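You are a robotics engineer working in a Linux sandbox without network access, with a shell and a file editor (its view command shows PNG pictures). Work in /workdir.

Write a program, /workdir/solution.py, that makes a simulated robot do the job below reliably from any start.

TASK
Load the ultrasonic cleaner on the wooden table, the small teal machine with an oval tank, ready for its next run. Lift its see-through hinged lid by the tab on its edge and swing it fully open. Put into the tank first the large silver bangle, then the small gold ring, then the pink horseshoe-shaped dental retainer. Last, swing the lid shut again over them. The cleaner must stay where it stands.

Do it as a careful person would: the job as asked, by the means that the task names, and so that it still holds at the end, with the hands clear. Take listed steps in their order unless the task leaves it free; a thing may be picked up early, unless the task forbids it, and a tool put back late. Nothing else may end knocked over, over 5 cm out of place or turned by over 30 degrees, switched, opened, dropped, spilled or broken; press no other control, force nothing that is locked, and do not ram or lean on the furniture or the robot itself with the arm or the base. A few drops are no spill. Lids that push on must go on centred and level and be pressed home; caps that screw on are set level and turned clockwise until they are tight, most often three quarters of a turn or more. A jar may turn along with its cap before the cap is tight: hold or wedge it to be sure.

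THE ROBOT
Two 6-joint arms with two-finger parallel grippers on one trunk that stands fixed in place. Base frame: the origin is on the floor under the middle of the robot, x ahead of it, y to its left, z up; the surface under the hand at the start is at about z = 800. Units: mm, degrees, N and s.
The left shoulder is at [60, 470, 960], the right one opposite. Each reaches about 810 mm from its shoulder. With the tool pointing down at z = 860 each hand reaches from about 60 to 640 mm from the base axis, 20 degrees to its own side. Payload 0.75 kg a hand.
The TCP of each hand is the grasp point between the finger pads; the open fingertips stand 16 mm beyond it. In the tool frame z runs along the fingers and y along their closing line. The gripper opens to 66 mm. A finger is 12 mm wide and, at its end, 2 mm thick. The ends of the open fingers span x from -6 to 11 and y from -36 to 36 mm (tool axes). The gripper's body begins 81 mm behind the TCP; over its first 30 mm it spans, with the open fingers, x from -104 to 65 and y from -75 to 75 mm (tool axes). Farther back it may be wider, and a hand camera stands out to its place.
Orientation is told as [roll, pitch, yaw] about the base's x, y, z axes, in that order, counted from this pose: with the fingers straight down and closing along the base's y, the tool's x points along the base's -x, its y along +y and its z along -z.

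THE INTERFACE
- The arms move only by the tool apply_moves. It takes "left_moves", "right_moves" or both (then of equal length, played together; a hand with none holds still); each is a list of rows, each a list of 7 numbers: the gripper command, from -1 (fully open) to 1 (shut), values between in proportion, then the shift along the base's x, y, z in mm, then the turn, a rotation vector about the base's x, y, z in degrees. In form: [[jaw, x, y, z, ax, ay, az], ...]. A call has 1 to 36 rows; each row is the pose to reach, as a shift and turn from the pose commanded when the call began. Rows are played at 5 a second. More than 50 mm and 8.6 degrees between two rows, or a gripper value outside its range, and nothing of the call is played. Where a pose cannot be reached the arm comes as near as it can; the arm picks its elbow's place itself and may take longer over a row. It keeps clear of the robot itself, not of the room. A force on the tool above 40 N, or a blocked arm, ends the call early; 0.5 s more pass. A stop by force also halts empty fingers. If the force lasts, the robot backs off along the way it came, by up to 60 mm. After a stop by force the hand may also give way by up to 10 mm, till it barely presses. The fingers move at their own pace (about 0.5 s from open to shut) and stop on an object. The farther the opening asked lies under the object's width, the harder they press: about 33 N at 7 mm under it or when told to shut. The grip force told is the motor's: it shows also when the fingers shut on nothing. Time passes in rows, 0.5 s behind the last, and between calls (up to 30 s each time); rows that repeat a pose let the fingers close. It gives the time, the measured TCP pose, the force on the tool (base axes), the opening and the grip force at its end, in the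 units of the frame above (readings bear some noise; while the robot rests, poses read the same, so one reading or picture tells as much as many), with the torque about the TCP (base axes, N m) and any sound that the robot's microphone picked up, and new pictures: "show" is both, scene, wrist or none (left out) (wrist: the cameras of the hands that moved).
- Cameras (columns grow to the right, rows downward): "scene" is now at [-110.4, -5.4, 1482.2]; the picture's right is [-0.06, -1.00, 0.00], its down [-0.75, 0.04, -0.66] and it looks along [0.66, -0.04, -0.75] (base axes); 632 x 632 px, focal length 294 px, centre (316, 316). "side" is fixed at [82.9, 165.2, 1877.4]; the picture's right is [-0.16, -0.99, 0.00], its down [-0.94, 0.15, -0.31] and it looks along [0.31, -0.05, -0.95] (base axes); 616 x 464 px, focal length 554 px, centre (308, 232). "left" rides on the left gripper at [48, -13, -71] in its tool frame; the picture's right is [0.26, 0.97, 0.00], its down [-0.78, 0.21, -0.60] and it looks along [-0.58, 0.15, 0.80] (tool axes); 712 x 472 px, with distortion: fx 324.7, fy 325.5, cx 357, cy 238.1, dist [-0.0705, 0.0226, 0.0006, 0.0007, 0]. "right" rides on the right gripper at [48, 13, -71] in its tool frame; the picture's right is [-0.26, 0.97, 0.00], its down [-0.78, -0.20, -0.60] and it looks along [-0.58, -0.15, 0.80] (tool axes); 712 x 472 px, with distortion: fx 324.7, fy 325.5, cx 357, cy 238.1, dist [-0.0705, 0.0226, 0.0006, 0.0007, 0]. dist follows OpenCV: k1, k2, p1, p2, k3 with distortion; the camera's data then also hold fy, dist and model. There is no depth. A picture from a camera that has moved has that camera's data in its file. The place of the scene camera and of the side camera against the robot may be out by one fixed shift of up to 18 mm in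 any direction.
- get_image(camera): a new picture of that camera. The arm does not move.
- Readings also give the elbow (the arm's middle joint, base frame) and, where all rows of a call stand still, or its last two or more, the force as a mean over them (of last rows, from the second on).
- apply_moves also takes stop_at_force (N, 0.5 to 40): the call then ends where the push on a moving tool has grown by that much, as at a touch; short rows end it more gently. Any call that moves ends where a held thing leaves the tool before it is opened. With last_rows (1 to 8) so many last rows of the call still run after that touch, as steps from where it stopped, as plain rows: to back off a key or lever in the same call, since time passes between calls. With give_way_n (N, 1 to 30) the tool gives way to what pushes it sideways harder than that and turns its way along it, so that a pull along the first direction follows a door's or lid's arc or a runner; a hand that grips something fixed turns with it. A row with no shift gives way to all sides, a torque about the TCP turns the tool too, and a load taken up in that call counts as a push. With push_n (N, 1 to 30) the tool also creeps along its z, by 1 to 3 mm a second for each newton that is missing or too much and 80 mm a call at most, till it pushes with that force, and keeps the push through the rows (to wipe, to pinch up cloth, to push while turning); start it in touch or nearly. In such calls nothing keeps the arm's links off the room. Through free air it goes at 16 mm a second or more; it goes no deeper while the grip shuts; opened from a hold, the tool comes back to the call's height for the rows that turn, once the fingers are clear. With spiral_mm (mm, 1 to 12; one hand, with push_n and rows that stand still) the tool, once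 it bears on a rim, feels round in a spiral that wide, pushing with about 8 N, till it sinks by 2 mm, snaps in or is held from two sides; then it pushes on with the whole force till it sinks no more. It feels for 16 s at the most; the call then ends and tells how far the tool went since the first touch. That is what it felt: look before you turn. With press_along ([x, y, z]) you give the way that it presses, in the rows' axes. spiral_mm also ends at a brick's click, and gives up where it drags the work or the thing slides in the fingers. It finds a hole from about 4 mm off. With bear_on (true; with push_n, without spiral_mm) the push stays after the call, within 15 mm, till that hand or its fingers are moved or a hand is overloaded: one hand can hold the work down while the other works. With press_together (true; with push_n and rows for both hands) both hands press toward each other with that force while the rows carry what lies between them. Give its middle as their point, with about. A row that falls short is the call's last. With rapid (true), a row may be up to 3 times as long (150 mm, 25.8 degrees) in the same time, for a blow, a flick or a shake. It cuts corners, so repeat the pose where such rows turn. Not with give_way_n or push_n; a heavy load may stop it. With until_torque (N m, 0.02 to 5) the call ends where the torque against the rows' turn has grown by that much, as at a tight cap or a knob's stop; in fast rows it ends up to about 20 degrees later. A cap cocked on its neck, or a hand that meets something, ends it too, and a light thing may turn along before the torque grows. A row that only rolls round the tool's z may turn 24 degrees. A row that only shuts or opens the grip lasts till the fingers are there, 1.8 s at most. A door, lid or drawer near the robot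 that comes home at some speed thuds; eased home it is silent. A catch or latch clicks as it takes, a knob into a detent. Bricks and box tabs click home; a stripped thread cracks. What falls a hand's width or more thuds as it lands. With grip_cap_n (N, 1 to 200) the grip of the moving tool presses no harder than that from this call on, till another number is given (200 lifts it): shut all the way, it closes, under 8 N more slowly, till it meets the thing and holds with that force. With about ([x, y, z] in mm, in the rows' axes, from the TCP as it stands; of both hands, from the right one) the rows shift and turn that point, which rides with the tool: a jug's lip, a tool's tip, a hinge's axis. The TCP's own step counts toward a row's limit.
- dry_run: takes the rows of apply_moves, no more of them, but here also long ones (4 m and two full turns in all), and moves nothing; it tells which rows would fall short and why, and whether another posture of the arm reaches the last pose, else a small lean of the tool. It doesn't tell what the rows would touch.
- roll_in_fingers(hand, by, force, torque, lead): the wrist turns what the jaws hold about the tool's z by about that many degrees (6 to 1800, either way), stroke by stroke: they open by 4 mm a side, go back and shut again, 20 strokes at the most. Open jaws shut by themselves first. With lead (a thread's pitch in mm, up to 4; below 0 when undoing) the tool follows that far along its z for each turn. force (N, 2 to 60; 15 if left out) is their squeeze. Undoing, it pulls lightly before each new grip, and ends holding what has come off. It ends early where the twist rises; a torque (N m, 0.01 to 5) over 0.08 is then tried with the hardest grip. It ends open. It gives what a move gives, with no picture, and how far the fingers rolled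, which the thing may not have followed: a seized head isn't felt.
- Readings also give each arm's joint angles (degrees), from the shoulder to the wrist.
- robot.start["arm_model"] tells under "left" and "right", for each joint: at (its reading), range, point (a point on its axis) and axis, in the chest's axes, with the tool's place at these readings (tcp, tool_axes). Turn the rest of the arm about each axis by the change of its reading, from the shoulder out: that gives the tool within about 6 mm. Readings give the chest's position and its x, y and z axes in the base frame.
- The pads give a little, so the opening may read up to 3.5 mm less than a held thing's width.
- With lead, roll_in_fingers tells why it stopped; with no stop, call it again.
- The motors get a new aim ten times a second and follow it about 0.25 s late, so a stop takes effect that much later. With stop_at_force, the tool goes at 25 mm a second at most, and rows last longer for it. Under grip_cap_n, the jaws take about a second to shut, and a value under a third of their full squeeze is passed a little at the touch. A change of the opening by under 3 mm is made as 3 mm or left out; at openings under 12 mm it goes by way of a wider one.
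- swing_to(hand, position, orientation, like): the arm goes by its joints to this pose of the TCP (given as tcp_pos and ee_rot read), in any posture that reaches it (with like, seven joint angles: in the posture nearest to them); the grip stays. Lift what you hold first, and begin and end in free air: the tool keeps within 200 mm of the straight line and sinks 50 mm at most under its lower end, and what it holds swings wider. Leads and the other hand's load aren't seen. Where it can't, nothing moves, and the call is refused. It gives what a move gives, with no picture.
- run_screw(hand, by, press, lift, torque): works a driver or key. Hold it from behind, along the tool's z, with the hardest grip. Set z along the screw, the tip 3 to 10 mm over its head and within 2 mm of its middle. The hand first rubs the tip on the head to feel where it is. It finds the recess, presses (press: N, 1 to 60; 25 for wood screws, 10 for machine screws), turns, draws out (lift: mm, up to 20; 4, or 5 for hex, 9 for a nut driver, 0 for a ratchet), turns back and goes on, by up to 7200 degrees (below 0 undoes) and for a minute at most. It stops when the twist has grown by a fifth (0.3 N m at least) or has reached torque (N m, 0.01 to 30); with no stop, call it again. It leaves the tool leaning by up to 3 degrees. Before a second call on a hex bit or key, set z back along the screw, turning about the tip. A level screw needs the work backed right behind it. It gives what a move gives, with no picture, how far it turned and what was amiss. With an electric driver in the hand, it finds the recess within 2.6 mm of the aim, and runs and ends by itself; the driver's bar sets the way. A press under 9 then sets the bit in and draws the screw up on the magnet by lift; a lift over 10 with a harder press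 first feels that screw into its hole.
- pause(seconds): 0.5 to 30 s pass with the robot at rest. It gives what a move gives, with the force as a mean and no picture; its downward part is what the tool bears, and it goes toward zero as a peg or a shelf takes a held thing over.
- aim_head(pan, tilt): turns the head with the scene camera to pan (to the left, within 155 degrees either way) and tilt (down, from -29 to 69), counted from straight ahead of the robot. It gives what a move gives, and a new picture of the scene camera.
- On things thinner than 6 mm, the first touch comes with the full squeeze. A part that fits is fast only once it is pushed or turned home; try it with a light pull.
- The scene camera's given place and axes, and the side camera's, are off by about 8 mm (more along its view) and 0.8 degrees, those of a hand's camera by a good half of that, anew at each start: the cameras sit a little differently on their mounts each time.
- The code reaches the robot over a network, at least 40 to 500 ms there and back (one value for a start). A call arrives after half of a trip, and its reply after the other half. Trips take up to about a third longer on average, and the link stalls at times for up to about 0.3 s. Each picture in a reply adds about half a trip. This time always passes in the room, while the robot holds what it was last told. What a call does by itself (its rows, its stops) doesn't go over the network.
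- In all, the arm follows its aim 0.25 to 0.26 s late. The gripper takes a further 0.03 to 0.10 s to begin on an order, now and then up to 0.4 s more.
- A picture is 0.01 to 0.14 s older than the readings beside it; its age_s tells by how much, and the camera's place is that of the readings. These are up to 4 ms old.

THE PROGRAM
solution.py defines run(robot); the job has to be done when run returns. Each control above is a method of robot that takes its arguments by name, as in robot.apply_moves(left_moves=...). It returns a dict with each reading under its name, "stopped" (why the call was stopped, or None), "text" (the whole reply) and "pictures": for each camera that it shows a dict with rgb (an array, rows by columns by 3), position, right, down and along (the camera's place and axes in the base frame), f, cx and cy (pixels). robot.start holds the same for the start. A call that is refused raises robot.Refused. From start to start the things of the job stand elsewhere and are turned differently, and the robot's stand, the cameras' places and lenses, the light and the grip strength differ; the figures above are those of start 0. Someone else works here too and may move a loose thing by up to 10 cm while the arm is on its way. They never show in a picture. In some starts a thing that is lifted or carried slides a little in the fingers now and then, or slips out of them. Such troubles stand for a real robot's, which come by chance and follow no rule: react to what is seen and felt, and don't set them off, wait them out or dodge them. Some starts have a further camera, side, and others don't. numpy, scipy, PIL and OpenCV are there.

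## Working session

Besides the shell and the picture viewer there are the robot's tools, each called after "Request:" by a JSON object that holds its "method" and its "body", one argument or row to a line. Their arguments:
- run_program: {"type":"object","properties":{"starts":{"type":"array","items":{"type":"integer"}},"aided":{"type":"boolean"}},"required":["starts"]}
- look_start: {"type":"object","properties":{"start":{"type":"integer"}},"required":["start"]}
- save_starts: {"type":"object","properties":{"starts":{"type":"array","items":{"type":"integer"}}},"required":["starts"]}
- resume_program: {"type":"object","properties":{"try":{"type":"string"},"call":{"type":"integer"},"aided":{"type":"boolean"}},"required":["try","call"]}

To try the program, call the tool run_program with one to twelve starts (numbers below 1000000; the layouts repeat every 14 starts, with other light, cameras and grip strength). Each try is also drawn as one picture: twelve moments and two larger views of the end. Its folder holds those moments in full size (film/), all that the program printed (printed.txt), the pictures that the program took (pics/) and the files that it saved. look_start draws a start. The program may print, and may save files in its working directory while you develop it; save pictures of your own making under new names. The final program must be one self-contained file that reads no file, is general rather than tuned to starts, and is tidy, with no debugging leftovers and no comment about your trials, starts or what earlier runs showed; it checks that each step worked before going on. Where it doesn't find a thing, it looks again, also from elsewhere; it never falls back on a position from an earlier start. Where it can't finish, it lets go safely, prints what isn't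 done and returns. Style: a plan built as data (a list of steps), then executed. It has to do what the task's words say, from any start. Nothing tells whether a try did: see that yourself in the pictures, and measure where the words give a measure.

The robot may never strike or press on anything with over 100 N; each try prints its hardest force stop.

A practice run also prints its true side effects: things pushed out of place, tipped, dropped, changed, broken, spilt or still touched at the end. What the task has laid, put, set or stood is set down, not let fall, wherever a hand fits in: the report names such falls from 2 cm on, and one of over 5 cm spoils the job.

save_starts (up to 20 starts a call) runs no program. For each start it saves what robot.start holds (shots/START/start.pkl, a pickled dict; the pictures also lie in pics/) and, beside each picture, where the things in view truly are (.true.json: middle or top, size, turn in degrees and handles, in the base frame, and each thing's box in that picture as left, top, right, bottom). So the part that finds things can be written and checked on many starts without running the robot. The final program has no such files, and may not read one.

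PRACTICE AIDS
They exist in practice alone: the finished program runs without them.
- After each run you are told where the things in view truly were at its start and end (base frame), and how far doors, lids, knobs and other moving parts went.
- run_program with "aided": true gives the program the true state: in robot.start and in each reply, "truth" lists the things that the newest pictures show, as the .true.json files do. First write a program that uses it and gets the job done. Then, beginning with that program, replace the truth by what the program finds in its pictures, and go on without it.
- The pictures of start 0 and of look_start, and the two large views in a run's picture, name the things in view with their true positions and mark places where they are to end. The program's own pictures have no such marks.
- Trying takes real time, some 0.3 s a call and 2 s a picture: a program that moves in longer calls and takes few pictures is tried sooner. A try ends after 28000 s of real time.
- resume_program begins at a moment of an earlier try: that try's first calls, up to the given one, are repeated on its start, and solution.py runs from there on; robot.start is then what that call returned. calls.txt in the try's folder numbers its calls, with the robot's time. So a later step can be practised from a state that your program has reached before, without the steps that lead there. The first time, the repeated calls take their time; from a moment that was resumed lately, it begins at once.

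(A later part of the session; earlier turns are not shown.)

```bash
cd /workdir && cat src/e_plan.py
```

```text
# ---------------------------------------------------------------- choosing poses

TAB_PINCH = np.array([0.0, -53.5, 114.5])
PAD_POINT = np.array([2.5, 0.0, 11.5])
TAB_STYLES = [(-85, 75), (-1.2, 0.8), (-1, 1), (-8, 8)]
SET_STYLES = [(-200, 200), (-45, 45), (-30, 30), (-65, 65), (-38, 38), (0, 8)]
LOOK_STYLES = [(-70, 70), (-20, 55), (-150, 150)]
TOO_DEAR = 500


def plan_distance(points, others):
    """For each point, how far the nearest of the others is when seen from above."""
    if not len(others):
        return np.full(points.shape[:-1], 1e3)
    return cKDTree(others[:, :2]).query(points[..., :2])[0]


def sameness(q, others, radius):
    """The cost of joint angles being like others that have been tried."""
    return sum((0.8 * short(norm(q - other, axis=-1), radius) for other in others), np.zeros(q.shape[:-1]))


def way_cost(scene, arm, poses, points, lid=None, floor=TABLE + 35):
    """Cost of rows of tool poses, each row one way: by the joints' room and by the clearance."""
    q = arm.inverse(poses)
    cost = strain(arm.room(q).min(1)) + 3 * short(40, np.abs(np.diff(q, axis=1)).max((1, 2)))
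    cost += sameness(q, arm.shunned, 45).max(1)
    near = cost < 300
    cost[~near] += 2000
    if near.any():
        cost[near] += squeeze(scene.clearance(arm, q[near], points, lid, floor).min(1))
    return cost


class Stroke:
    """Ways to pinch the tab by its sides and carry it from one angle of the lid to another, the pads as a pivot."""

    def __init__(self, arm, start, end, style):
        """style: the tool's pitch at the start, its change for each degree of the lid, its flip and its roll."""
        self.arm, self.start, self.end = arm, start, end
        self.first, self.rate, self.flip, self.roll = [np.asarray(a)[..., None] for a in style]
        self.lean = np.minimum(self.pitch(start) + start, self.pitch(end) + end)
        self.pinch = TAB_PINCH - np.clip(-0.1 * self.lean, 0, 5)[..., None] * [0, 1, 0]

    def pitch(self, angles):
        return self.first + self.rate * (angles - self.start)

    def poses(self, angles, back=0):
        """Tool poses in the cleaner's frame; back takes them along the fingers and outward from the lid."""
        angles = np.atleast_1d(angles)
        R = about(0, self.pitch(angles)) @ about(1, self.roll) @ about(2, np.where(self.flip > 0, 90, -90)) @ TOOL_DOWN
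        outward = back * np.clip((30 - self.pitch(angles) - angles) / 100, 0, 0.6)
        place = lid_pose(angles) @ pose(p=self.pinch - outward[..., None] * [0, 1, 0])
        return holding(R, place[..., :3, 3], PAD_POINT + back * UP)

    def cost(self, scene):
        angles = np.linspace(self.start, self.end, 6)
        poses = scene.cleaner @ np.concatenate([self.poses(self.start, 45), self.poses(angles),
                                                self.poses(self.end, 45)], 1)
        points = np.concatenate([BODY_POINTS, finger_points(JAW_OPEN, -20)])
        cost = way_cost(scene, self.arm, poses, points, np.r_[self.start, angles, self.end])
        elbow = self.arm.inverse(poses[:, 1:-1])[..., 2].min(1)
        steepest = np.abs(self.pitch(angles) + 10).max(1)
        cost += 1.2 * short(elbow, 54) + 6 * short(elbow, 42) + 0.4 * short(45, steepest) + 2 * short(75, steepest)
        pivot = np.abs((self.rate + 1) * (self.end - self.start))
        return cost + (0.2 * pivot + 3 * np.abs(self.roll) + 0.7 * short(self.lean, -5) + 3 * short(self.lean, -25))[:, 0]


def plan_stroke(scene, goal, random):
    """The next stroke toward an angle of the lid: the whole way, or part of it where a fresh grip is easier."""
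    def best(start, end):
        options = [(*cheapest(lambda style: Stroke(arm, start, end, style).cost(scene), TAB_STYLES, random, 300), arm)
                   for arm in scene.arms]
        style, cost, arm = min(options, key=lambda option: option[1])
        return Stroke(arm, start, end, style), cost

    stroke, cost = best(scene.lid, goal)
    for middle in (35, 60):
        if cost > 55 and abs(middle - scene.lid) > 15 and (middle - scene.lid) * (goal - middle) > 0:
            (part, first_cost), (_, second_cost) = best(scene.lid, middle), best(middle, goal)
            if first_cost + second_cost + 25 < cost:
                stroke, cost = part, first_cost + second_cost + 25
    if cost > TOO_DEAR:
        raise Trouble("the lid's tab is out of reach")
    return stroke


def pick_cost(scene, arm, thing, grasps):
    """Cost of tool poses that take a thing from where it lies."""
    opening, clutter = thing.grip_width + PICK_PLAY, scene.clutter(thing)
    poses = np.stack([backed(grasps, 70), grasps, raised(grasps, 45)], 1)
    cost = way_cost(scene, arm, poses, np.concatenate([BODY_POINTS, finger_points(opening)]), floor=0)
    cost += 1.5 * short(apply(grasps, BODY_POINTS)[..., 2].min(1), TABLE + 55)
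    cost += 4 * short(plan_distance(apply(grasps, tips(opening)), clutter).min(1), 14)
    flare = np.concatenate([finger_corners(side, opening, FINGER[1:2]) for side in (1, -1)])
    cost += 2 * short(plan_distance(apply(grasps, flare), scene.dark_spots).min(1), 14)
    tilt = np.degrees(np.arccos(np.clip(-grasps[:, 2, 2], -1, 1)))
    return cost + (0.4 if thing.by_wall else 0.8) * tilt


def set_poses(scene, arm, thing, held, bearing, pitch, roll, x, y, height):
    """Tool poses in the cleaner's frame that set a held thing down in the tank, on whatever lies there."""
    outward = heading(-apply(inv(scene.cleaner), arm.shoulder))
    R = about(2, outward + bearing) @ about(1, -pitch) @ about(0, roll) @ TOOL_DOWN
    middle = apply(held, thing.middle)
    T = pose(R, np.stack([x, y + TANK_MIDDLE[1], 0 * x], -1) - (R @ middle[..., None])[..., 0])
    low = np.concatenate([apply(T @ held, thing.underside), apply(T, tips(thing.grip_width + RELEASE_PLAY))], -2)
    distance = plan_distance(low, scene.contents()) - thing.wall / 2
    support = TANK_FLOOR + 9 * np.clip((5 - distance) / 2, 0, 1)
    return raised(T, (support - low[..., 2]).max(-1) + height), distance.min(-1)


def set_cost(scene, arm, thing, held, style):
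    """Cost of ways to set a held thing down, low and leaving room for what comes after it."""
    T, distance = set_poses(scene, arm, thing, held, *style)
    poses = scene.cleaner @ backed(T[:, None], np.array([0, 30, 60, 100.0]))
    cost = way_cost(scene, arm, poses, np.concatenate([BODY_POINTS, finger_points(thing.grip_width + RELEASE_PLAY)]))
    load = apply(backed(T[:, None], np.array([0, 30, 60.0])) @ held.reshape(-1, 1, 4, 4), thing.underside)
    cost += squeeze(cleaner_gap(load, scene.lid).min((1, 2)) - thing.wall / 2)
    fall = load[:, 0, :, 2].mean(1) - TANK_FLOOR
    cost += 3 * fall + 5 * short(8, fall) + 2 * short(distance, 12)
    if thing is not THINGS[-1]:
        ends = np.array([[-44.0, TANK_MIDDLE[1], 0], [44.0, TANK_MIDDLE[1], 0]])
        free = norm((load[:, 0, :, None] - ends)[..., :2], axis=-1).min(1)
        cost += 0.8 * short(np.minimum(free, plan_distance(ends, scene.contents())).max(1), 46)
    return cost + 0.2 * np.hypot(style[1], style[2])


def plan_pick(scene, thing, random):
    """The arm and the grasp, in the thing's frame, that suit both taking it and setting it down; and how to set it."""
    place, options = scene.lying[thing], []
    ranges = [thing.grip_range, (-1, 1), (-45, 45), SET_STYLES[0], (-20, 20), *SET_STYLES[2:]]

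    def set_style(x):
        return x[3:] + np.multiply.outer([0, 1, 0, 0, 0, 0], x[2])

    for arm in scene.arms:
        def cost(x):
            grasps = thing.grasp(*x[:3])
            total = pick_cost(scene, arm, thing, place @ grasps)
            near = total < 400
            total[~near] += 4000
            if near.any():
                total[near] += set_cost(scene, arm, thing, inv(grasps[near]), set_style(x[:, near]))
            return total

        if norm((place[:3, 3] - arm.shoulder)[:2]) < 760:
            options.append((*cheapest(cost, ranges, random, 1500, 14), arm))
    x, least, arm = min(options, key=lambda option: option[1], default=(None, np.inf, None))
    if least > TOO_DEAR:
        raise Trouble("the %s is out of reach" % thing.name)
    return arm, thing.grasp(*x[:3]), set_style(x)


def plan_set(scene, arm, style, random):
    """The best way to set down what an arm holds, given one that was foreseen."""
    def cost(x):
        return set_cost(scene, arm, arm.load, arm.held, x)

    options = [(style, cost(style[:, None])[0]), cheapest(cost, SET_STYLES, random, 900, 10)]
    style, least = min(options, key=lambda option: option[1])
    if least > TOO_DEAR:
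        raise Trouble("the tank is out of reach")
    return set_poses(scene, arm, arm.load, arm.held, *style)[0]


def outline(arm):
    """Points on the hand and on what it holds, in the tool frame."""
    load = [apply(arm.held, arm.load.underside)] if arm.load else []
    return np.concatenate([BODY_POINTS, finger_points(arm.width), *load])


def plan_look(scene, arm, target, distance, tried, random):
    """Joint angles at which the hand's camera looks down on a place, from another side than those tried."""
    sight = np.array([-0.3, -0.08 * arm.sign, 0.95])
    outward, points = heading(target - arm.shoulder), outline(arm)

    def joints(x):
        R = tool_axes(outward + x[0], x[1], x[2])
        return arm.inverse(holding(R, target, [48, 13 * arm.sign, -71] + distance * sight)), R @ sight

    def cost(x):
        q, ray = joints(x)
        slant = np.degrees(np.arccos(-ray[:, 2]))
        total = strain(arm.room(q)) + squeeze(scene.clearance(arm, q, points, floor=TABLE + 35) - 15)
        line = target - ray[:, None] * np.linspace(50, distance, 12)[:, None]
        total += 1.5 * short(scene.gap(line, floor=0).min(1), 45) + sameness(q, tried, 80)
        return total + 0.5 * np.abs(slant - 25) + 2 * short(50, slant) + 0.1 * np.abs(q[:, 3:] - [0, 70, 0]).sum(1)

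    q = joints(cheapest(cost, LOOK_STYLES, random, 200, 3)[0])[0]
    if arm.room(q) < -1:
        raise Trouble("the %s hand cannot look there" % arm.side)
    return q


def plan_travel(scene, arm, goal, random):
    """Rows of joint angles through free air, by way of a third posture where the direct way is not clear."""
    start, points = arm.joints, outline(arm)
    t = np.linspace(0, 1, 15)[:, None]

    def clearance(q):
        return scene.clearance(arm, q, points, floor=TABLE + 35)

    def way(via):
        return np.concatenate([start + (via - start) * t, via + (goal - via) * t[1:]])

    ends, growth = clearance(np.array([start, goal])) - 2, 1.5 * np.arange(29)
    needed = np.minimum(30, np.minimum(ends[0] + growth, ends[1] + growth[::-1]))
    spread = random.normal(size=(600, 6)) * np.linspace(0, 1, 600)[:, None] * [15, 25, 25, 20, 25, 20]
    vias = np.clip((start + goal) / 2 + spread, JOINT_LOW, JOINT_HIGH)
    via = next((via for via in vias if (clearance(way(via)) >= needed).all()), None)
    if via is None:
        raise Trouble("there is no clear way for the %s arm" % arm.side)
    return np.concatenate([a + (b - a) * easing(int(np.abs(b - a) @ [11, 10, 8, 4, 4, 2] / 55) + 1)
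                           for a, b in ((start, via), (via, goal))])
```

```bash
cd /workdir && cat src/f_hand.py src/g_run.py
```

```text
# ---------------------------------------------------------------- the work

PARKED = np.array([0.0, -20, 90, 0, 105, 0])
SEARCH_PLACES = [np.array([x, y, TABLE]) for x in (380, 580) for y in (-200, 200, 0)]
FOUND, FOUND_AGAIN = 0.45, 0.36


class Worker:
    def __init__(self, robot):
        self.robot = robot
        self.arms = [Arm(robot, side) for side in ("left", "right")]
        self.scene = Scene(self.arms)
        self.random = np.random.default_rng(0)
        self.hints = {}
        self.source = self.set_style = None

    # Moving

    def travel(self, arm, goal):
        if not arm.follow(plan_travel(self.scene, arm, goal, self.random)):
            raise Trouble("the %s arm was stopped on its way" % arm.side)

    def go(self, arm, target, step, within):
        if arm.reach(target, step, within) > 2.7 * within:
            raise Trouble("the %s hand did not get to its place" % arm.side)

    def withdraw(self, arm):
        """Take a hand that is close to something straight out into free air."""
        start, points = arm.pose, outline(arm)

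        def merit(way):
            return np.minimum(self.scene.clearance(arm, way, points), 25).mean() - 3 * short(arm.room(way).min(), 0)

        if self.scene.clearance(arm, arm.joints, points) < 20:
            ends = backed(start, 80), raised(start, 80), raised(backed(start, 40), 40)
            arm.follow(max((arm.line(T, 8) for T in ends), key=merit))

    def park(self, arm):
        if np.abs(arm.joints - PARKED).max() > 8:
            self.travel(arm, PARKED)

    def use(self, arm):
        """Park the other arm; and before an arm's first use, measure its joints' offsets against the cleaner."""
        self.park(self.arms[1 - self.arms.index(arm)])
        if not arm.measured:
            self.inspect(arm, looks=2)
            arm.measured = True

    def nearest_arm(self, place):
        return min(self.arms, key=lambda arm: norm(place - arm.shoulder))

    # Looking

    def survey(self):
        """A picture of the table from the head, with both arms out of the way."""
        for arm in self.arms:
            self.park(arm)
        return View(self.robot.aim_head(pan=0, tilt=48)["pictures"]["scene"])

    def picture(self, arm):
        arm.play([arm.command], show="wrist")
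        view = View(arm.reply["pictures"][arm.side])
        if arm.mount_share < 0.9 and arm.width > JAW_OPEN - 3:
            mount, share = fit_mount([view], arm.width, inv(arm.reading) @ view.pose)
            if share >= arm.mount_share:
                arm.mount, arm.mount_share = mount, share
        view.pose = arm.pose @ arm.mount
        hide_fingers(view, arm.mount, arm.width)
        return view

    def look(self, arm, target, distance, tried):
        """A picture of a place from a side that is not among those tried."""
        tried.append(plan_look(self.scene, arm, target, distance, tried, self.random))
        self.travel(arm, tried[-1])
        return self.picture(arm)

    def sight_cleaner(self, arm, view):
        """Correct the scene by a picture of the cleaner from close by. Tells whether it was where it was expected."""
        seen = sight_near(view, self.scene.cleaner, self.scene.lid)
        good = seen.share > 0.52 and seen.count > 40
        if good:
            self.scene.take_sighting(arm, seen)
            view.pose = arm.pose @ arm.mount
        return good

    def take_aim(self, arm):
        if not self.sight_cleaner(arm, self.picture(arm)):
            self.withdraw(arm)
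            self.inspect(arm)
            raise Trouble("the cleaner did not look as expected")

    def inspect(self, arm, looks=1):
        """Look the cleaner over from a distance until it and its lid have been seen clearly so many times."""
        scene, tried = self.scene, []
        for _ in range(looks + 3):
            view = self.look(arm, apply(scene.cleaner, CLEANER_MIDDLE + 0.3 * scene.lid * UP), 250 + 0.3 * scene.lid, tried)
            seen = sight_anyhow(view, scene.cleaner, scene.lid)
            if seen.clear:
                scene.take_sighting(arm, seen)
                looks -= 1
            if not looks:
                return
        raise Trouble("the cleaner and its lid were not seen clearly")

    def guess_place(self, view, thing):
        """Where a picture from the head suggests that a thing lies."""
        hide_cleaner(view, self.scene.cleaner, self.scene.lid)
        return apply(table_view(view, thing, (520, 0), 340).find(thing, self.random)[0], thing.middle)

    def spot(self, view, thing, centre, reach):
        """Look for a thing on the table round a place, and note where it lies. Tells whether it was seen."""
        scene = self.scene
        hide_cleaner(view, scene.cleaner, scene.lid)
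        top = table_view(view, thing, centre, reach)
        T, score = top.find(thing, self.random)
        if score < (FOUND_AGAIN if norm((apply(T, thing.middle) - self.hints[thing])[:2]) < 25 else FOUND):
            return False
        if thing.span == 360:
            T[:3, :3] = np.eye(3)
        scene.lying[thing], self.hints[thing] = T, apply(T, thing.middle)
        if reach > 150:
            dark = top.dark_spots()
            scene.dark_spots = dark[plan_distance(dark, apply(T, thing.wire)) > thing.wall + 4]
        return True

    def spot_in_tank(self, arm, view, thing, least):
        scene = self.scene
        self.sight_cleaner(arm, view)
        T, score = tank_view(view, thing, scene.cleaner).find(thing, self.random)
        if score >= least:
            scene.loaded[thing] = inv(scene.cleaner) @ T
        return score >= least

    def look_in_tank(self, arm, thing, least, looks):
        target, tried = apply(self.scene.cleaner, np.r_[TANK_MIDDLE, TANK_FLOOR]), []
        return any(self.spot_in_tank(arm, self.look(arm, target, 240, tried), thing, least) for _ in range(looks))

    def look_on_table(self, thing, place, looks=1):
        arm, tried = self.nearest_arm(place), []
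        self.use(arm)
        return any(self.spot(self.look(arm, place, 280, tried), thing, place, 200) for _ in range(looks))

    def find(self, thing):
        """Look where the thing was last seen, where the head sees it, in the tank, and then all over the table."""
        self.scene.lying.pop(thing, None)
        if self.look_on_table(thing, self.hints[thing]):
            return
        if self.look_on_table(thing, self.guess_place(self.survey(), thing)):
            return
        arm = self.nearest_arm(self.scene.cleaner[:3, 3])
        self.use(arm)
        if self.look_in_tank(arm, thing, FOUND, 2):
            return
        if not any(self.look_on_table(thing, place, 2) for place in SEARCH_PLACES):
            raise Trouble("the %s was not found" % thing.name)

    # The steps of the job

    def find_cleaner(self):
        scene = self.scene
        for arm in self.arms:
            arm.anchor()
            arm.open(JAW_OPEN)
        overview = self.survey()
        for place in cleaner_places(overview):
            arm, tried = self.nearest_arm(place), []
            self.park(self.arms[1 - self.arms.index(arm)])
            scene.set_cleaner(place, 0)
            for _ in range(2):
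                view = self.look(arm, place + CLEANER_MIDDLE, 290, tried)
                seen = search_cleaner(view, place, scene.lid)
                if seen.share > 0.65 and seen.count > 100:
                    T = view.pose @ seen.pose
                    scene.set_cleaner(T[:3, 3], heading(T[:3, 0]))
                    scene.take_sighting(arm, seen)
                    self.use(arm)
                    self.hints = {thing: self.guess_place(overview, thing) for thing in THINGS}
                    return
        raise Trouble("the cleaner was not found")

    def swing_lid(self, goal, tolerance):
        """Carry the lid by its tab to an angle, stroke by stroke, until it is seen there."""
        for _ in range(4):
            if abs(self.scene.lid - goal) < tolerance:
                return
            stroke = plan_stroke(self.scene, goal, self.random)
            self.approach_tab(stroke)
            try:
                self.carry_tab(stroke)
            finally:
                self.leave_tab(stroke)
                self.inspect(stroke.arm)
        raise Trouble("the lid stands at %.0f degrees" % self.scene.lid)

    def approach_tab(self, stroke):
        scene, arm = self.scene, stroke.arm

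        def at_tab(back):
            return scene.cleaner @ stroke.poses(scene.lid, back)[0]

        self.use(arm)
        arm.open(JAW_OPEN)
        self.travel(arm, arm.inverse(at_tab(45)))
        self.take_aim(arm)
        self.go(arm, at_tab(18), 10, 3.5)
        self.take_aim(arm)
        self.go(arm, at_tab(0), 6, 1.7)

    def carry_tab(self, stroke):
        """Pinch the tab and follow its arc in short steps, each from where the pads have got to."""
        scene, arm = self.scene, stroke.arm

        def pads():
            return apply(inv(scene.cleaner) @ arm.pose, PAD_POINT)

        def elevation(point):
            return np.degrees(np.arctan2(point[2] - HINGE[2], HINGE[1] - point[1]))

        if abs(arm.grip(22) - TAB_WIDTH) > 4:
            raise Trouble("the fingers did not close on the lid's tab")
        stroke.pinch = apply(inv(lid_pose(scene.lid)), pads())
        end = {0: -1.5, LID_OPEN: LID_OPEN + 0.5}.get(stroke.end, stroke.end)
        stops = np.linspace(scene.lid, stroke.end, int(abs(stroke.end - scene.lid) / 10) + 2)
        unloaded = arm.lag.copy()
        try:
            for stop in [*stops[1:], end]:
                arm.lag_doubt[:, 0, 0] += 0.15 ** 2
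                moved = arm.follow(arm.inverse(scene.cleaner @ stroke.poses(np.linspace(scene.lid, stop, 5)[1:])))
                scene.lid = float(np.clip(elevation(pads()) - elevation(stroke.pinch), 0, LID_OPEN))
                if not moved or abs(arm.width - TAB_WIDTH) > 4:
                    arm.shunned.append(arm.joints)
                    return
        finally:
            arm.lag = unloaded

    def leave_tab(self, stroke):
        scene, arm = self.scene, stroke.arm
        arm.ease()
        arm.open(JAW_OPEN)
        scene.loosen(2, lid=3)
        here, away = [scene.cleaner @ stroke.poses(scene.lid, back)[0] for back in (0, 45)]
        arm.follow(arm.line(pose(p=(away - here)[:3, 3]) @ arm.pose, 8))

    def load(self, thing):
        """Put a thing into the tank, and see that it lies there."""
        arm = next((arm for arm in self.arms if arm.load), None)
        if arm is None and thing not in self.scene.loaded:
            self.find(thing)
            if thing in self.scene.lying:
                arm = self.pick(thing)
        if arm:
            self.set_down(arm)
            self.check_tank(arm, thing)

    def pick(self, thing):
        scene = self.scene
        arm, grasp, self.set_style = plan_pick(scene, thing, self.random)
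        planned = scene.lying[thing]

        def look_again(reach):
            if not self.spot(self.picture(arm), thing, self.hints[thing], reach):
                raise Trouble("the %s is no longer where it was" % thing.name)
            if np.abs(apply(scene.lying[thing], thing.wire) - apply(planned, thing.wire)).max() > 20:
                raise Trouble("the %s has been moved" % thing.name)
            return scene.lying[thing] @ grasp

        self.use(arm)
        arm.open(thing.grip_width + PICK_PLAY)
        self.travel(arm, arm.inverse(backed(planned @ grasp, 70)))
        self.go(arm, backed(look_again(130), 25), 10, 3.5)
        target = look_again(60)
        for _ in range(4):
            self.touch_down(arm, target)
            target = look_again(60)
            miss = np.abs(arm.miss(target) @ arm.pose[:3, :3])
            if (miss < [6 if thing.by_wall else 2.5, 6, 3]).all():
                break
            arm.follow(arm.line(raised(arm.pose, 9), 6))
        else:
            raise Trouble("the fingers did not get round the %s" % thing.name)
        if abs(arm.grip(18) - thing.grip_width) > 4:
            raise Trouble("the fingers did not close on the %s" % thing.name)
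        arm.load, arm.held, self.source = thing, inv(grasp), target
        del scene.lying[thing]
        arm.follow(arm.line(raised(arm.pose, 45), 8))
        self.check_load(arm)
        return arm

    def touch_down(self, arm, grasp):
        """Lower the fingertips until the table stops them."""
        self.go(arm, raised(grasp, 7), 6, 1.7)
        for depth in np.arange(0, 13, 2.5):
            target = raised(grasp, -depth)
            if not arm.follow(arm.line(target, 6), learn=False) or arm.miss(target)[2] < -3.5:
                if abs(arm.miss(grasp)[2]) < 5:
                    self.scene.take_touch(arm)
                return
        raise Trouble("the table was not felt")

    def check_load(self, arm):
        """Note a thing that has left the fingers, with where to look for it."""
        thing = arm.load
        if thing and arm.width < 0.45 * thing.grip_width:
            self.hints[thing] = np.r_[apply(arm.pose @ arm.held, thing.middle)[:2], TABLE]
            arm.load = None
            raise Trouble("the %s slipped out of the fingers" % thing.name)

    def set_down(self, arm):
        scene, thing, held = self.scene, arm.load, arm.held
        T = plan_set(scene, arm, self.set_style, self.random)
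        self.travel(arm, arm.inverse(backed(scene.cleaner @ T, 100)))
        self.take_aim(arm)
        self.go(arm, backed(scene.cleaner @ T, 60), 10, 3.5)
        self.take_aim(arm)
        arm.reach(raised(scene.cleaner @ T, 1), 7, 2.5, 2)
        self.check_load(arm)
        if norm(arm.miss(scene.cleaner @ T)) > 12:
            raise Trouble("the %s did not get down into the tank" % thing.name)
        arm.open(thing.grip_width + RELEASE_PLAY)
        scene.loaded[thing] = T @ held
        arm.follow(arm.line(backed(scene.cleaner @ T, 100), 8))

    def check_tank(self, arm, thing):
        """See a thing that was let go in the tank lie there; others may hide it, so failing that, nowhere else."""
        if self.spot_in_tank(arm, self.picture(arm), thing, FOUND_AGAIN):
            return
        arm.open(JAW_OPEN)
        if self.look_in_tank(arm, thing, FOUND_AGAIN, 3):
            return
        if self.look_on_table(thing, self.guess_place(self.survey(), thing)):
            del self.scene.loaded[thing]
            raise Trouble("the %s is not in the tank" % thing.name)

    def clear_hands(self):
        for arm in self.arms:
            self.withdraw(arm)
            self.park(arm)
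            arm.open(JAW_OPEN)

    # After trouble

    def recover(self):
        """Get the hands into free air, remembering the postures in which it went wrong."""
        for arm in self.arms:
            try:
                self.check_load(arm)
            except Trouble as trouble:
                print(trouble)
            if np.abs(arm.joints - PARKED).max() > 8:
                arm.shunned.append(arm.joints)
            if not arm.load and arm.opening == 0:
                arm.open(min(arm.width + 12, JAW_OPEN))
            self.withdraw(arm)
            if not arm.load:
                arm.open(JAW_OPEN)

    def put_back(self):
        """Set a thing that is still held down where it was taken."""
        for arm in self.arms:
            if arm.load:
                self.travel(arm, arm.inverse(raised(self.source, 45)))
                arm.reach(self.source, 6, 2.5, 2)
                arm.open(arm.load.grip_width + RELEASE_PLAY)


# ---------------------------------------------------------------- the plan

# Each step: what it achieves, its method, the method's arguments, and how often it may be tried.
PLAN = [
    ("find the cleaner", Worker.find_cleaner, (), 3),
    ("swing the lid fully open", Worker.swing_lid, (LID_OPEN, 4.0), 4),
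    ("put the silver bangle into the tank", Worker.load, (BANGLE,), 8),
    ("put the gold ring into the tank", Worker.load, (RING,), 8),
    ("put the dental retainer into the tank", Worker.load, (RETAINER,), 8),
    ("swing the lid shut", Worker.swing_lid, (0.0, 1.5), 4),
    ("take the hands clear", Worker.clear_hands, (), 3),
]


def attempt(worker, method, arguments=()):
    """Try a method of the worker once. Tells whether it worked."""
    try:
        method(worker, *arguments)
    except (Trouble, worker.robot.Refused) as trouble:
        print("Trouble:", trouble)
        return False
    return True


def run(robot):
    worker = Worker(robot)
    for index, (name, method, arguments, tries) in enumerate(PLAN):
        for _ in range(tries):
            if attempt(worker, method, arguments):
                break
            attempt(worker, Worker.recover)
        else:
            attempt(worker, Worker.put_back)
            attempt(worker, Worker.clear_hands)
            print("Not done:", "; ".join(step[0] for step in PLAN[index:]))
            return
        print("Done:", name)
        for arm in worker.arms:
            arm.shunned.clear()
```

```bash
cd /workdir && cat dev/dbg.py dev/hooks.py dev/load.py dev/sub.py dev/showlog.py dev/ovl.py dev/t_lid.py dev/t_plan.py dev/t_pick.py; ls runs
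```

```text
import pickle
np.set_printoptions(precision=1,suppress=True,linewidth=200)
LOG=[]
def truth_pose(things):
    t={x['name']:x for x in things};l=t['ultrasonic cleaner lid']
    a=np.array(l['axis'],float);c=t['ultrasonic cleaner']
    return pose(about(2,c['yaw']),[*c['centre'][:2],800])
def overlay(view,T,angle,name):
    im=np.ascontiguousarray(cv2.resize(view.rgb.clip(0,255).astype(np.uint8)[...,::-1],None,fx=2,fy=2,interpolation=cv2.INTER_CUBIC))
    e=cleaner_edges(view,T,angle,3)
    if e is not None:
        place,part,edge,normal,w,shift=e
        for p,n,s,ww in zip(edge,normal,shift,w):
            cv2.circle(im,tuple(np.round((p-n*s)*2+.5).astype(int).tolist()),1,(0,255,0) if ww>.15 and abs(s)<1.2 else (0,0,255),-1)
    cv2.imwrite(name,im)
def dump(): pickle.dump(LOG,open('log.pkl','wb'))
def truth_thing(things,thing):
    t={x['name']:x for x in things}.get(thing.name)
    if t is None: return None
    T=pose(about(2,t['yaw']),[*t['centre'][:2],TABLE])
    return T@pose(p=[0,-15,0]) if thing is RETAINER else T
def note(w,arm):
    r=arm.reply
    LOG.append(dict(pictures={arm.side:r['pictures'][arm.side]},truth=r.get('truth'),hand=arm.side,mount=arm.mount,tool=arm.pose,C=w.scene.cleaner,lid=w.scene.lid,width=arm.width,time=r['time_s'],tag=TAG[0],loaded={t.name:T for t,T in w.scene.loaded.items()},lying={t.name:T for t,T in w.scene.lying.items()},held=None if arm.load is None else (arm.load.name,arm.held),motors=arm.motors))
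TAG=['']
def dump(): pickle.dump(LOG,open('log.pkl','wb'));pickle.dump(LAG,open('lag.pkl','wb'))
def true_lid(arm):
    t={x['name']:x for x in arm.reply.get('truth') or []};c=t.get('ultrasonic cleaner',{})
    return t.get('ultrasonic cleaner lid',{}).get('now'),c.get('centre'),c.get('yaw'),c.get('tilt')


# ---- development hooks
import builtins
_trace=[]
def print(*a):
    s=' '.join(map(str,a));_trace.append(s)
    if s.startswith(('Trouble','Not done','the ','   STOP')): builtins.print(s[:130])
def _hook(owner,name,after=None,before=None):
    g=globals()
    f=getattr(owner,name) if owner else g[name]
    def w(*a,**k):
        if before: before(*a,**k)
        r=f(*a,**k)
        if after: after(r,*a,**k)
        return r
    if owner: setattr(owner,name,w)
    else: g[name]=w
W=[None]
def now(): return max(a.reply['time_s'] for a in W[0].arms)
_hook(Worker,'__init__',lambda r,w,robot:W.__setitem__(0,w))
def _read(r,arm,reply):
    if reply.get('sound'): print('   sound',reply['sound'],reply['time_s'])
    if reply.get('stopped') or 'out of reach' in reply.get('text',''): print('   STOP',reply.get('stopped'),reply['text'][:260].replace('\n',' '))
_hook(Arm,'read',_read)
def _pic(view,w,arm):
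    import sys
    TAG[0]=sys._getframe(2).f_code.co_name
    if TAG[0]=='look': TAG[0]=sys._getframe(3).f_code.co_name
    note(w,arm)
_hook(Worker,'picture',_pic)
_hook(None,'fit_mount',lambda r,v,wd,told:print('  mount %.2f'%r[1],r[0][:3,3]-told[:3,3]))
def _seen(tag):
    def f(s,view,T,angle):
        d=inv(inv(view.pose)@T)@s.pose if T.ndim==2 else view.pose@s.pose
        a=[a for a in W[0].arms if a.side==LOG[-1]['hand']][0]
        print('  #%d %s %s share %.2f n %d clear %d lid %.1f'%(len(LOG)-1,tag,a.side,s.share,s.count,s.clear,s.angle),apply(d,CLEANER_MIDDLE)-CLEANER_MIDDLE,turn_vector(d[:3,:3]),true_lid(a) if a.reply.get('truth') else '')
    return f
_hook(None,'sight_near',_seen('near'));_hook(None,'search_cleaner',_seen('search'))
_hook(None,'sight_anyhow',lambda s,*a:None if s.clear else _seen('ANYHOW')(s,*a))
def _found(r,top,thing,*a):
    T,s=r;tr=truth_thing(LOG[-1]['truth'],thing) if LOG and LOG[-1]['truth'] else None
    print('  #%d find %s reach %d score %.2f at'%(len(LOG)-1,thing.name,top.reach,s),T[:3,3],'yaw %.0f'%heading(T[:3,0]),'' if tr is None else ('err',(T-tr)[:2,3]))
_hook(TopView,'find',_found)
_hook(None,'plan_stroke',lambda s,sc,*a:print('t=%.0f stroke'%now(),s.arm.side,'%.0f->%.0f'%(s.start,s.end),np.r_[s.first,s.pitch(s.end),s.flip,s.roll],'cost %.0f'%Stroke(s.arm,s.start,s.end,[s.first,s.rate,s.flip,s.roll]).cost(sc)[0]))
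_hook(None,'plan_pick',lambda r,sc,th,*a:print('t=%.0f pick'%now(),th.name,r[0].side,'tilt %.0f'%np.degrees(np.arccos(-r[1][2,2])),'cost %.0f + %.0f'%(pick_cost(sc,r[0],th,(sc.lying[th]@r[1])[None])[0],set_cost(sc,r[0],th,inv(r[1]),r[2][:,None])[0]),'dark',len(sc.dark_spots)))
_hook(None,'plan_set',lambda T,sc,arm,*a:print('t=%.0f set'%now(),apply(T@arm.held,arm.load.middle),'width',arm.width))
_hook(Arm,'grip',lambda r,a,f:print('  grip',r))
_hook(Arm,'reach',lambda r,a,T,step,within,*k:print('   reach left %.1f'%r,a.miss(T)) if r>within else None)
_hook(Worker,'touch_down',lambda r,w,a,T:print('  touched',a.miss(T)@a.pose[:3,:3]))
_hook(Worker,'carry_tab',lambda r,w,s:print('  carried to %.1f width %.1f'%(w.scene.lid,s.arm.width),'pinch',s.pinch,'miss',s.arm.miss(w.scene.cleaner@s.poses(w.scene.lid)[0])))
_hook(Worker,'inspect',lambda r,w,*a,**k:print('  inspected: lid %.1f +- %.1f'%(w.scene.lid,w.scene.doubt[6,6]**.5),w.scene.cleaner[:3,3],'%.1f'%heading(w.scene.cleaner[:3,0])))
_hook(Arm,'open',before=lambda a,o:print('  release width',a.width) if a.load else None)
_run=run
def run(robot):
    try: _run(robot);print('t=%.0f'%now())
    finally: pickle.dump(LOG,open('log.pkl','wb'));open('trace.txt','w').write('\n'.join(_trace)+'\n')
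import glob,json,time,sys
for f in sorted(glob.glob('src/*.py'))+['dev/dbg.py']:exec(open(f).read())
def big(view,k=2,gamma=1):
    return np.ascontiguousarray(cv2.resize((255*(view.rgb.clip(0,255)/255)**gamma).astype(np.uint8)[...,::-1],None,fx=k,fy=k,interpolation=cv2.INTER_CUBIC))
def dots(im,px,k=2,c=(0,255,0),r=1):
    for p in px: cv2.circle(im,tuple(np.round(np.clip(p,-1e4,1e4)*k+(k-1)/2).astype(int).tolist()),r,c,-1)
def sub(f,*pairs):
    s=open(f).read()
    for a,b in zip(pairs[::2],pairs[1::2]):
        assert a in s,(f,a)
        s=s.replace(a,b)
    open(f,'w').write(s)
def between(f,a,b,new):
    s=open(f).read();i=s.index(a);j=s.index(b,i) if b else len(s)
    open(f,'w').write(s[:i]+new+s[j:])
exec(open('dev/load.py').read())
# showlog out.png run:idx ...
ims=[]
for a in sys.argv[2:]:
    r,i=a.split(':');d=pickle.load(open(f'runs/{r}/log.pkl','rb'))[int(i)]
    v=View(d['pictures'][d['hand']]);im=big(v,1);cv2.putText(im,a+' '+d['tag'],(5,18),0,.6,(0,0,255),2);ims.append(im)
while len(ims)%2: ims.append(0*ims[0])
cv2.imwrite(sys.argv[1],np.vstack([np.hstack(ims[k:k+2]) for k in range(0,len(ims),2)]))
__name__='x'
exec(open('dev/t_one.py').read())
# ovl out.png run:idx[:lid] ... draws the fitted outline
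ims=[]
for a in sys.argv[2:]:
    r,i,*k=a.split(':');d=pickle.load(open(f'runs/{r}/log.pkl','rb'))[int(i)]
    v=View(d['pictures'][d['hand']]);v.pose=d['tool']@d['mount'];hide_fingers(v,d['mount'],d['width'])
    s=sight_near(v,d['C'],float(k[0]) if k else d['lid']);im=big(v,1)
    e=cleaner_edges(v,s.pose,s.angle,3)
    if e is not None:
        place,part,edge,normal,w,shift=e
        for p,n,sh,ww in zip(edge,normal,shift,w): cv2.circle(im,tuple(np.round(p-n*sh).astype(int).tolist()),1,(0,255,0) if ww>.15 and abs(sh)<1.2 else (0,0,255),-1)
    cv2.putText(im,a+' %.2f lid %.0f'%(s.share,s.angle),(5,18),0,.6,(0,0,255),2);ims.append(im)
while len(ims)%2: ims.append(0*ims[0])
cv2.imwrite(sys.argv[1],np.vstack([np.hstack(ims[k:k+2]) for k in range(0,len(ims),2)]))
exec(open('dev/load.py').read())
for r in sys.argv[1:]:
  L=pickle.load(open(f'runs/{r}/log.pkl','rb'))
  for i,d in enumerate(L):
    if d['tag']!='inspect' or (r=='014_start8' and i>30): continue
    t={x['name']:x for x in d['truth']}.get('ultrasonic cleaner lid')
    if t is None: continue
    v=View(d['pictures'][d['hand']]);v.pose=d['tool']@d['mount'];hide_fingers(v,d['mount'],d['width'])
    s=sight_near(v,d['C'],t['now'])
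    o=[Sighting(v,s.pose,a,*FINE_FIT) for a in range(0,101,10)];o=[x for x in o if abs(x.angle-t['now'])>7]
    a=max(o,key=lambda x:x.tab_share);b=max(o,key=lambda x:x.share*x.count)
    f=lambda x:'%4.0f sh %.2f n %3d tab %.2f (%2d) lid %.2f'%(x.angle,x.share,x.count,x.tab_share,x.ntab,x.lid_share)
    print(r[2:],'%2d'%i,'%3.0f'%t['now'],'|',f(s),'|',f(a),'|',f(b))
exec(open('dev/load.py').read())
class R: pass
for s in map(int,sys.argv[1:]):
    r=R();r.start=pickle.load(open(f'shots/{s}/start.pkl','rb'));th=json.load(open(glob.glob(f'shots/{s}/pics/000_s*.true.json')[-1]))['things']
    for f in glob.glob(f'shots/{s}/pics/*.true.json'): th=th+json.load(open(f))['things']
    w=Worker(r);sc=w.scene;C=truth_pose(th);sc.set_cleaner(C[:3,3],heading(C[:3,0]))
    t=time.time();print('==',s)
    for goal in (100.,0.):
        while sc.lid!=goal:
            k=plan_stroke(sc,goal,w.random);q=k.arm.inverse(sc.cleaner@k.poses(np.linspace(k.start,k.end,6)))
            print('  stroke',k.arm.side,k.start,k.end,np.r_[k.first,k.pitch(k.end),k.flip,k.roll],'cost %.0f'%Stroke(k.arm,k.start,k.end,[k.first,k.rate,k.flip,k.roll]).cost(sc)[0],'elbow %.0f room %.0f'%(q[:,2].min(),k.arm.room(q).min()),'%.1fs'%(time.time()-t))
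            sc.lid=float(k.end)
exec(open('dev/load.py').read())
class R: pass
for s in map(int,sys.argv[1:]):
    r=R();r.start=pickle.load(open(f'shots/{s}/start.pkl','rb'));th=[]
    for k in (s,s+14):
      for f in glob.glob(f'shots/{k}/pics/*.true.json'): th=json.load(open(f))['things']+th
    w=Worker(r);sc=w.scene;C=truth_pose(th);sc.set_cleaner(C[:3,3],heading(C[:3,0]));sc.lid=100
    t=time.time();print('==',s)
    for g in THINGS: sc.lying[g]=truth_thing(th,g)
    for g in THINGS:
        out=''
        for rep in range(3):
            arm,grasp,style=plan_pick(sc,g,w.random);arm.load,arm.held=g,inv(grasp)
            T=plan_set(sc,arm,style,w.random);arm.load=None
            out+=' | %s tilt %2.0f cost %3.0f+%3.0f fall %4.1f'%(arm.side[0],np.degrees(np.arccos(-grasp[2,2])),pick_cost(sc,arm,g,(sc.lying[g]@grasp)[None])[0],set_cost(sc,arm,g,inv(grasp),style[:,None])[0],apply(T@inv(grasp),g.underside)[:,2].mean()-60)
        print('  ',g.name[-6:],out);del sc.lying[g];sc.loaded[g]=T@inv(grasp)
    print('   time',round((time.time()-t)/9,1))
002_start12
003_start12
004_start12
006_start12
007_start12
008_start0
008_start12
008_start6
009_start0
009_start12
009_start6
010_start1
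010_start2
010_start3
010_start6
011_start6
012_start1
012_start6
013_start0
013_start6
014_start1
014_start3
014_start4
014_start5
014_start7
014_start8
```

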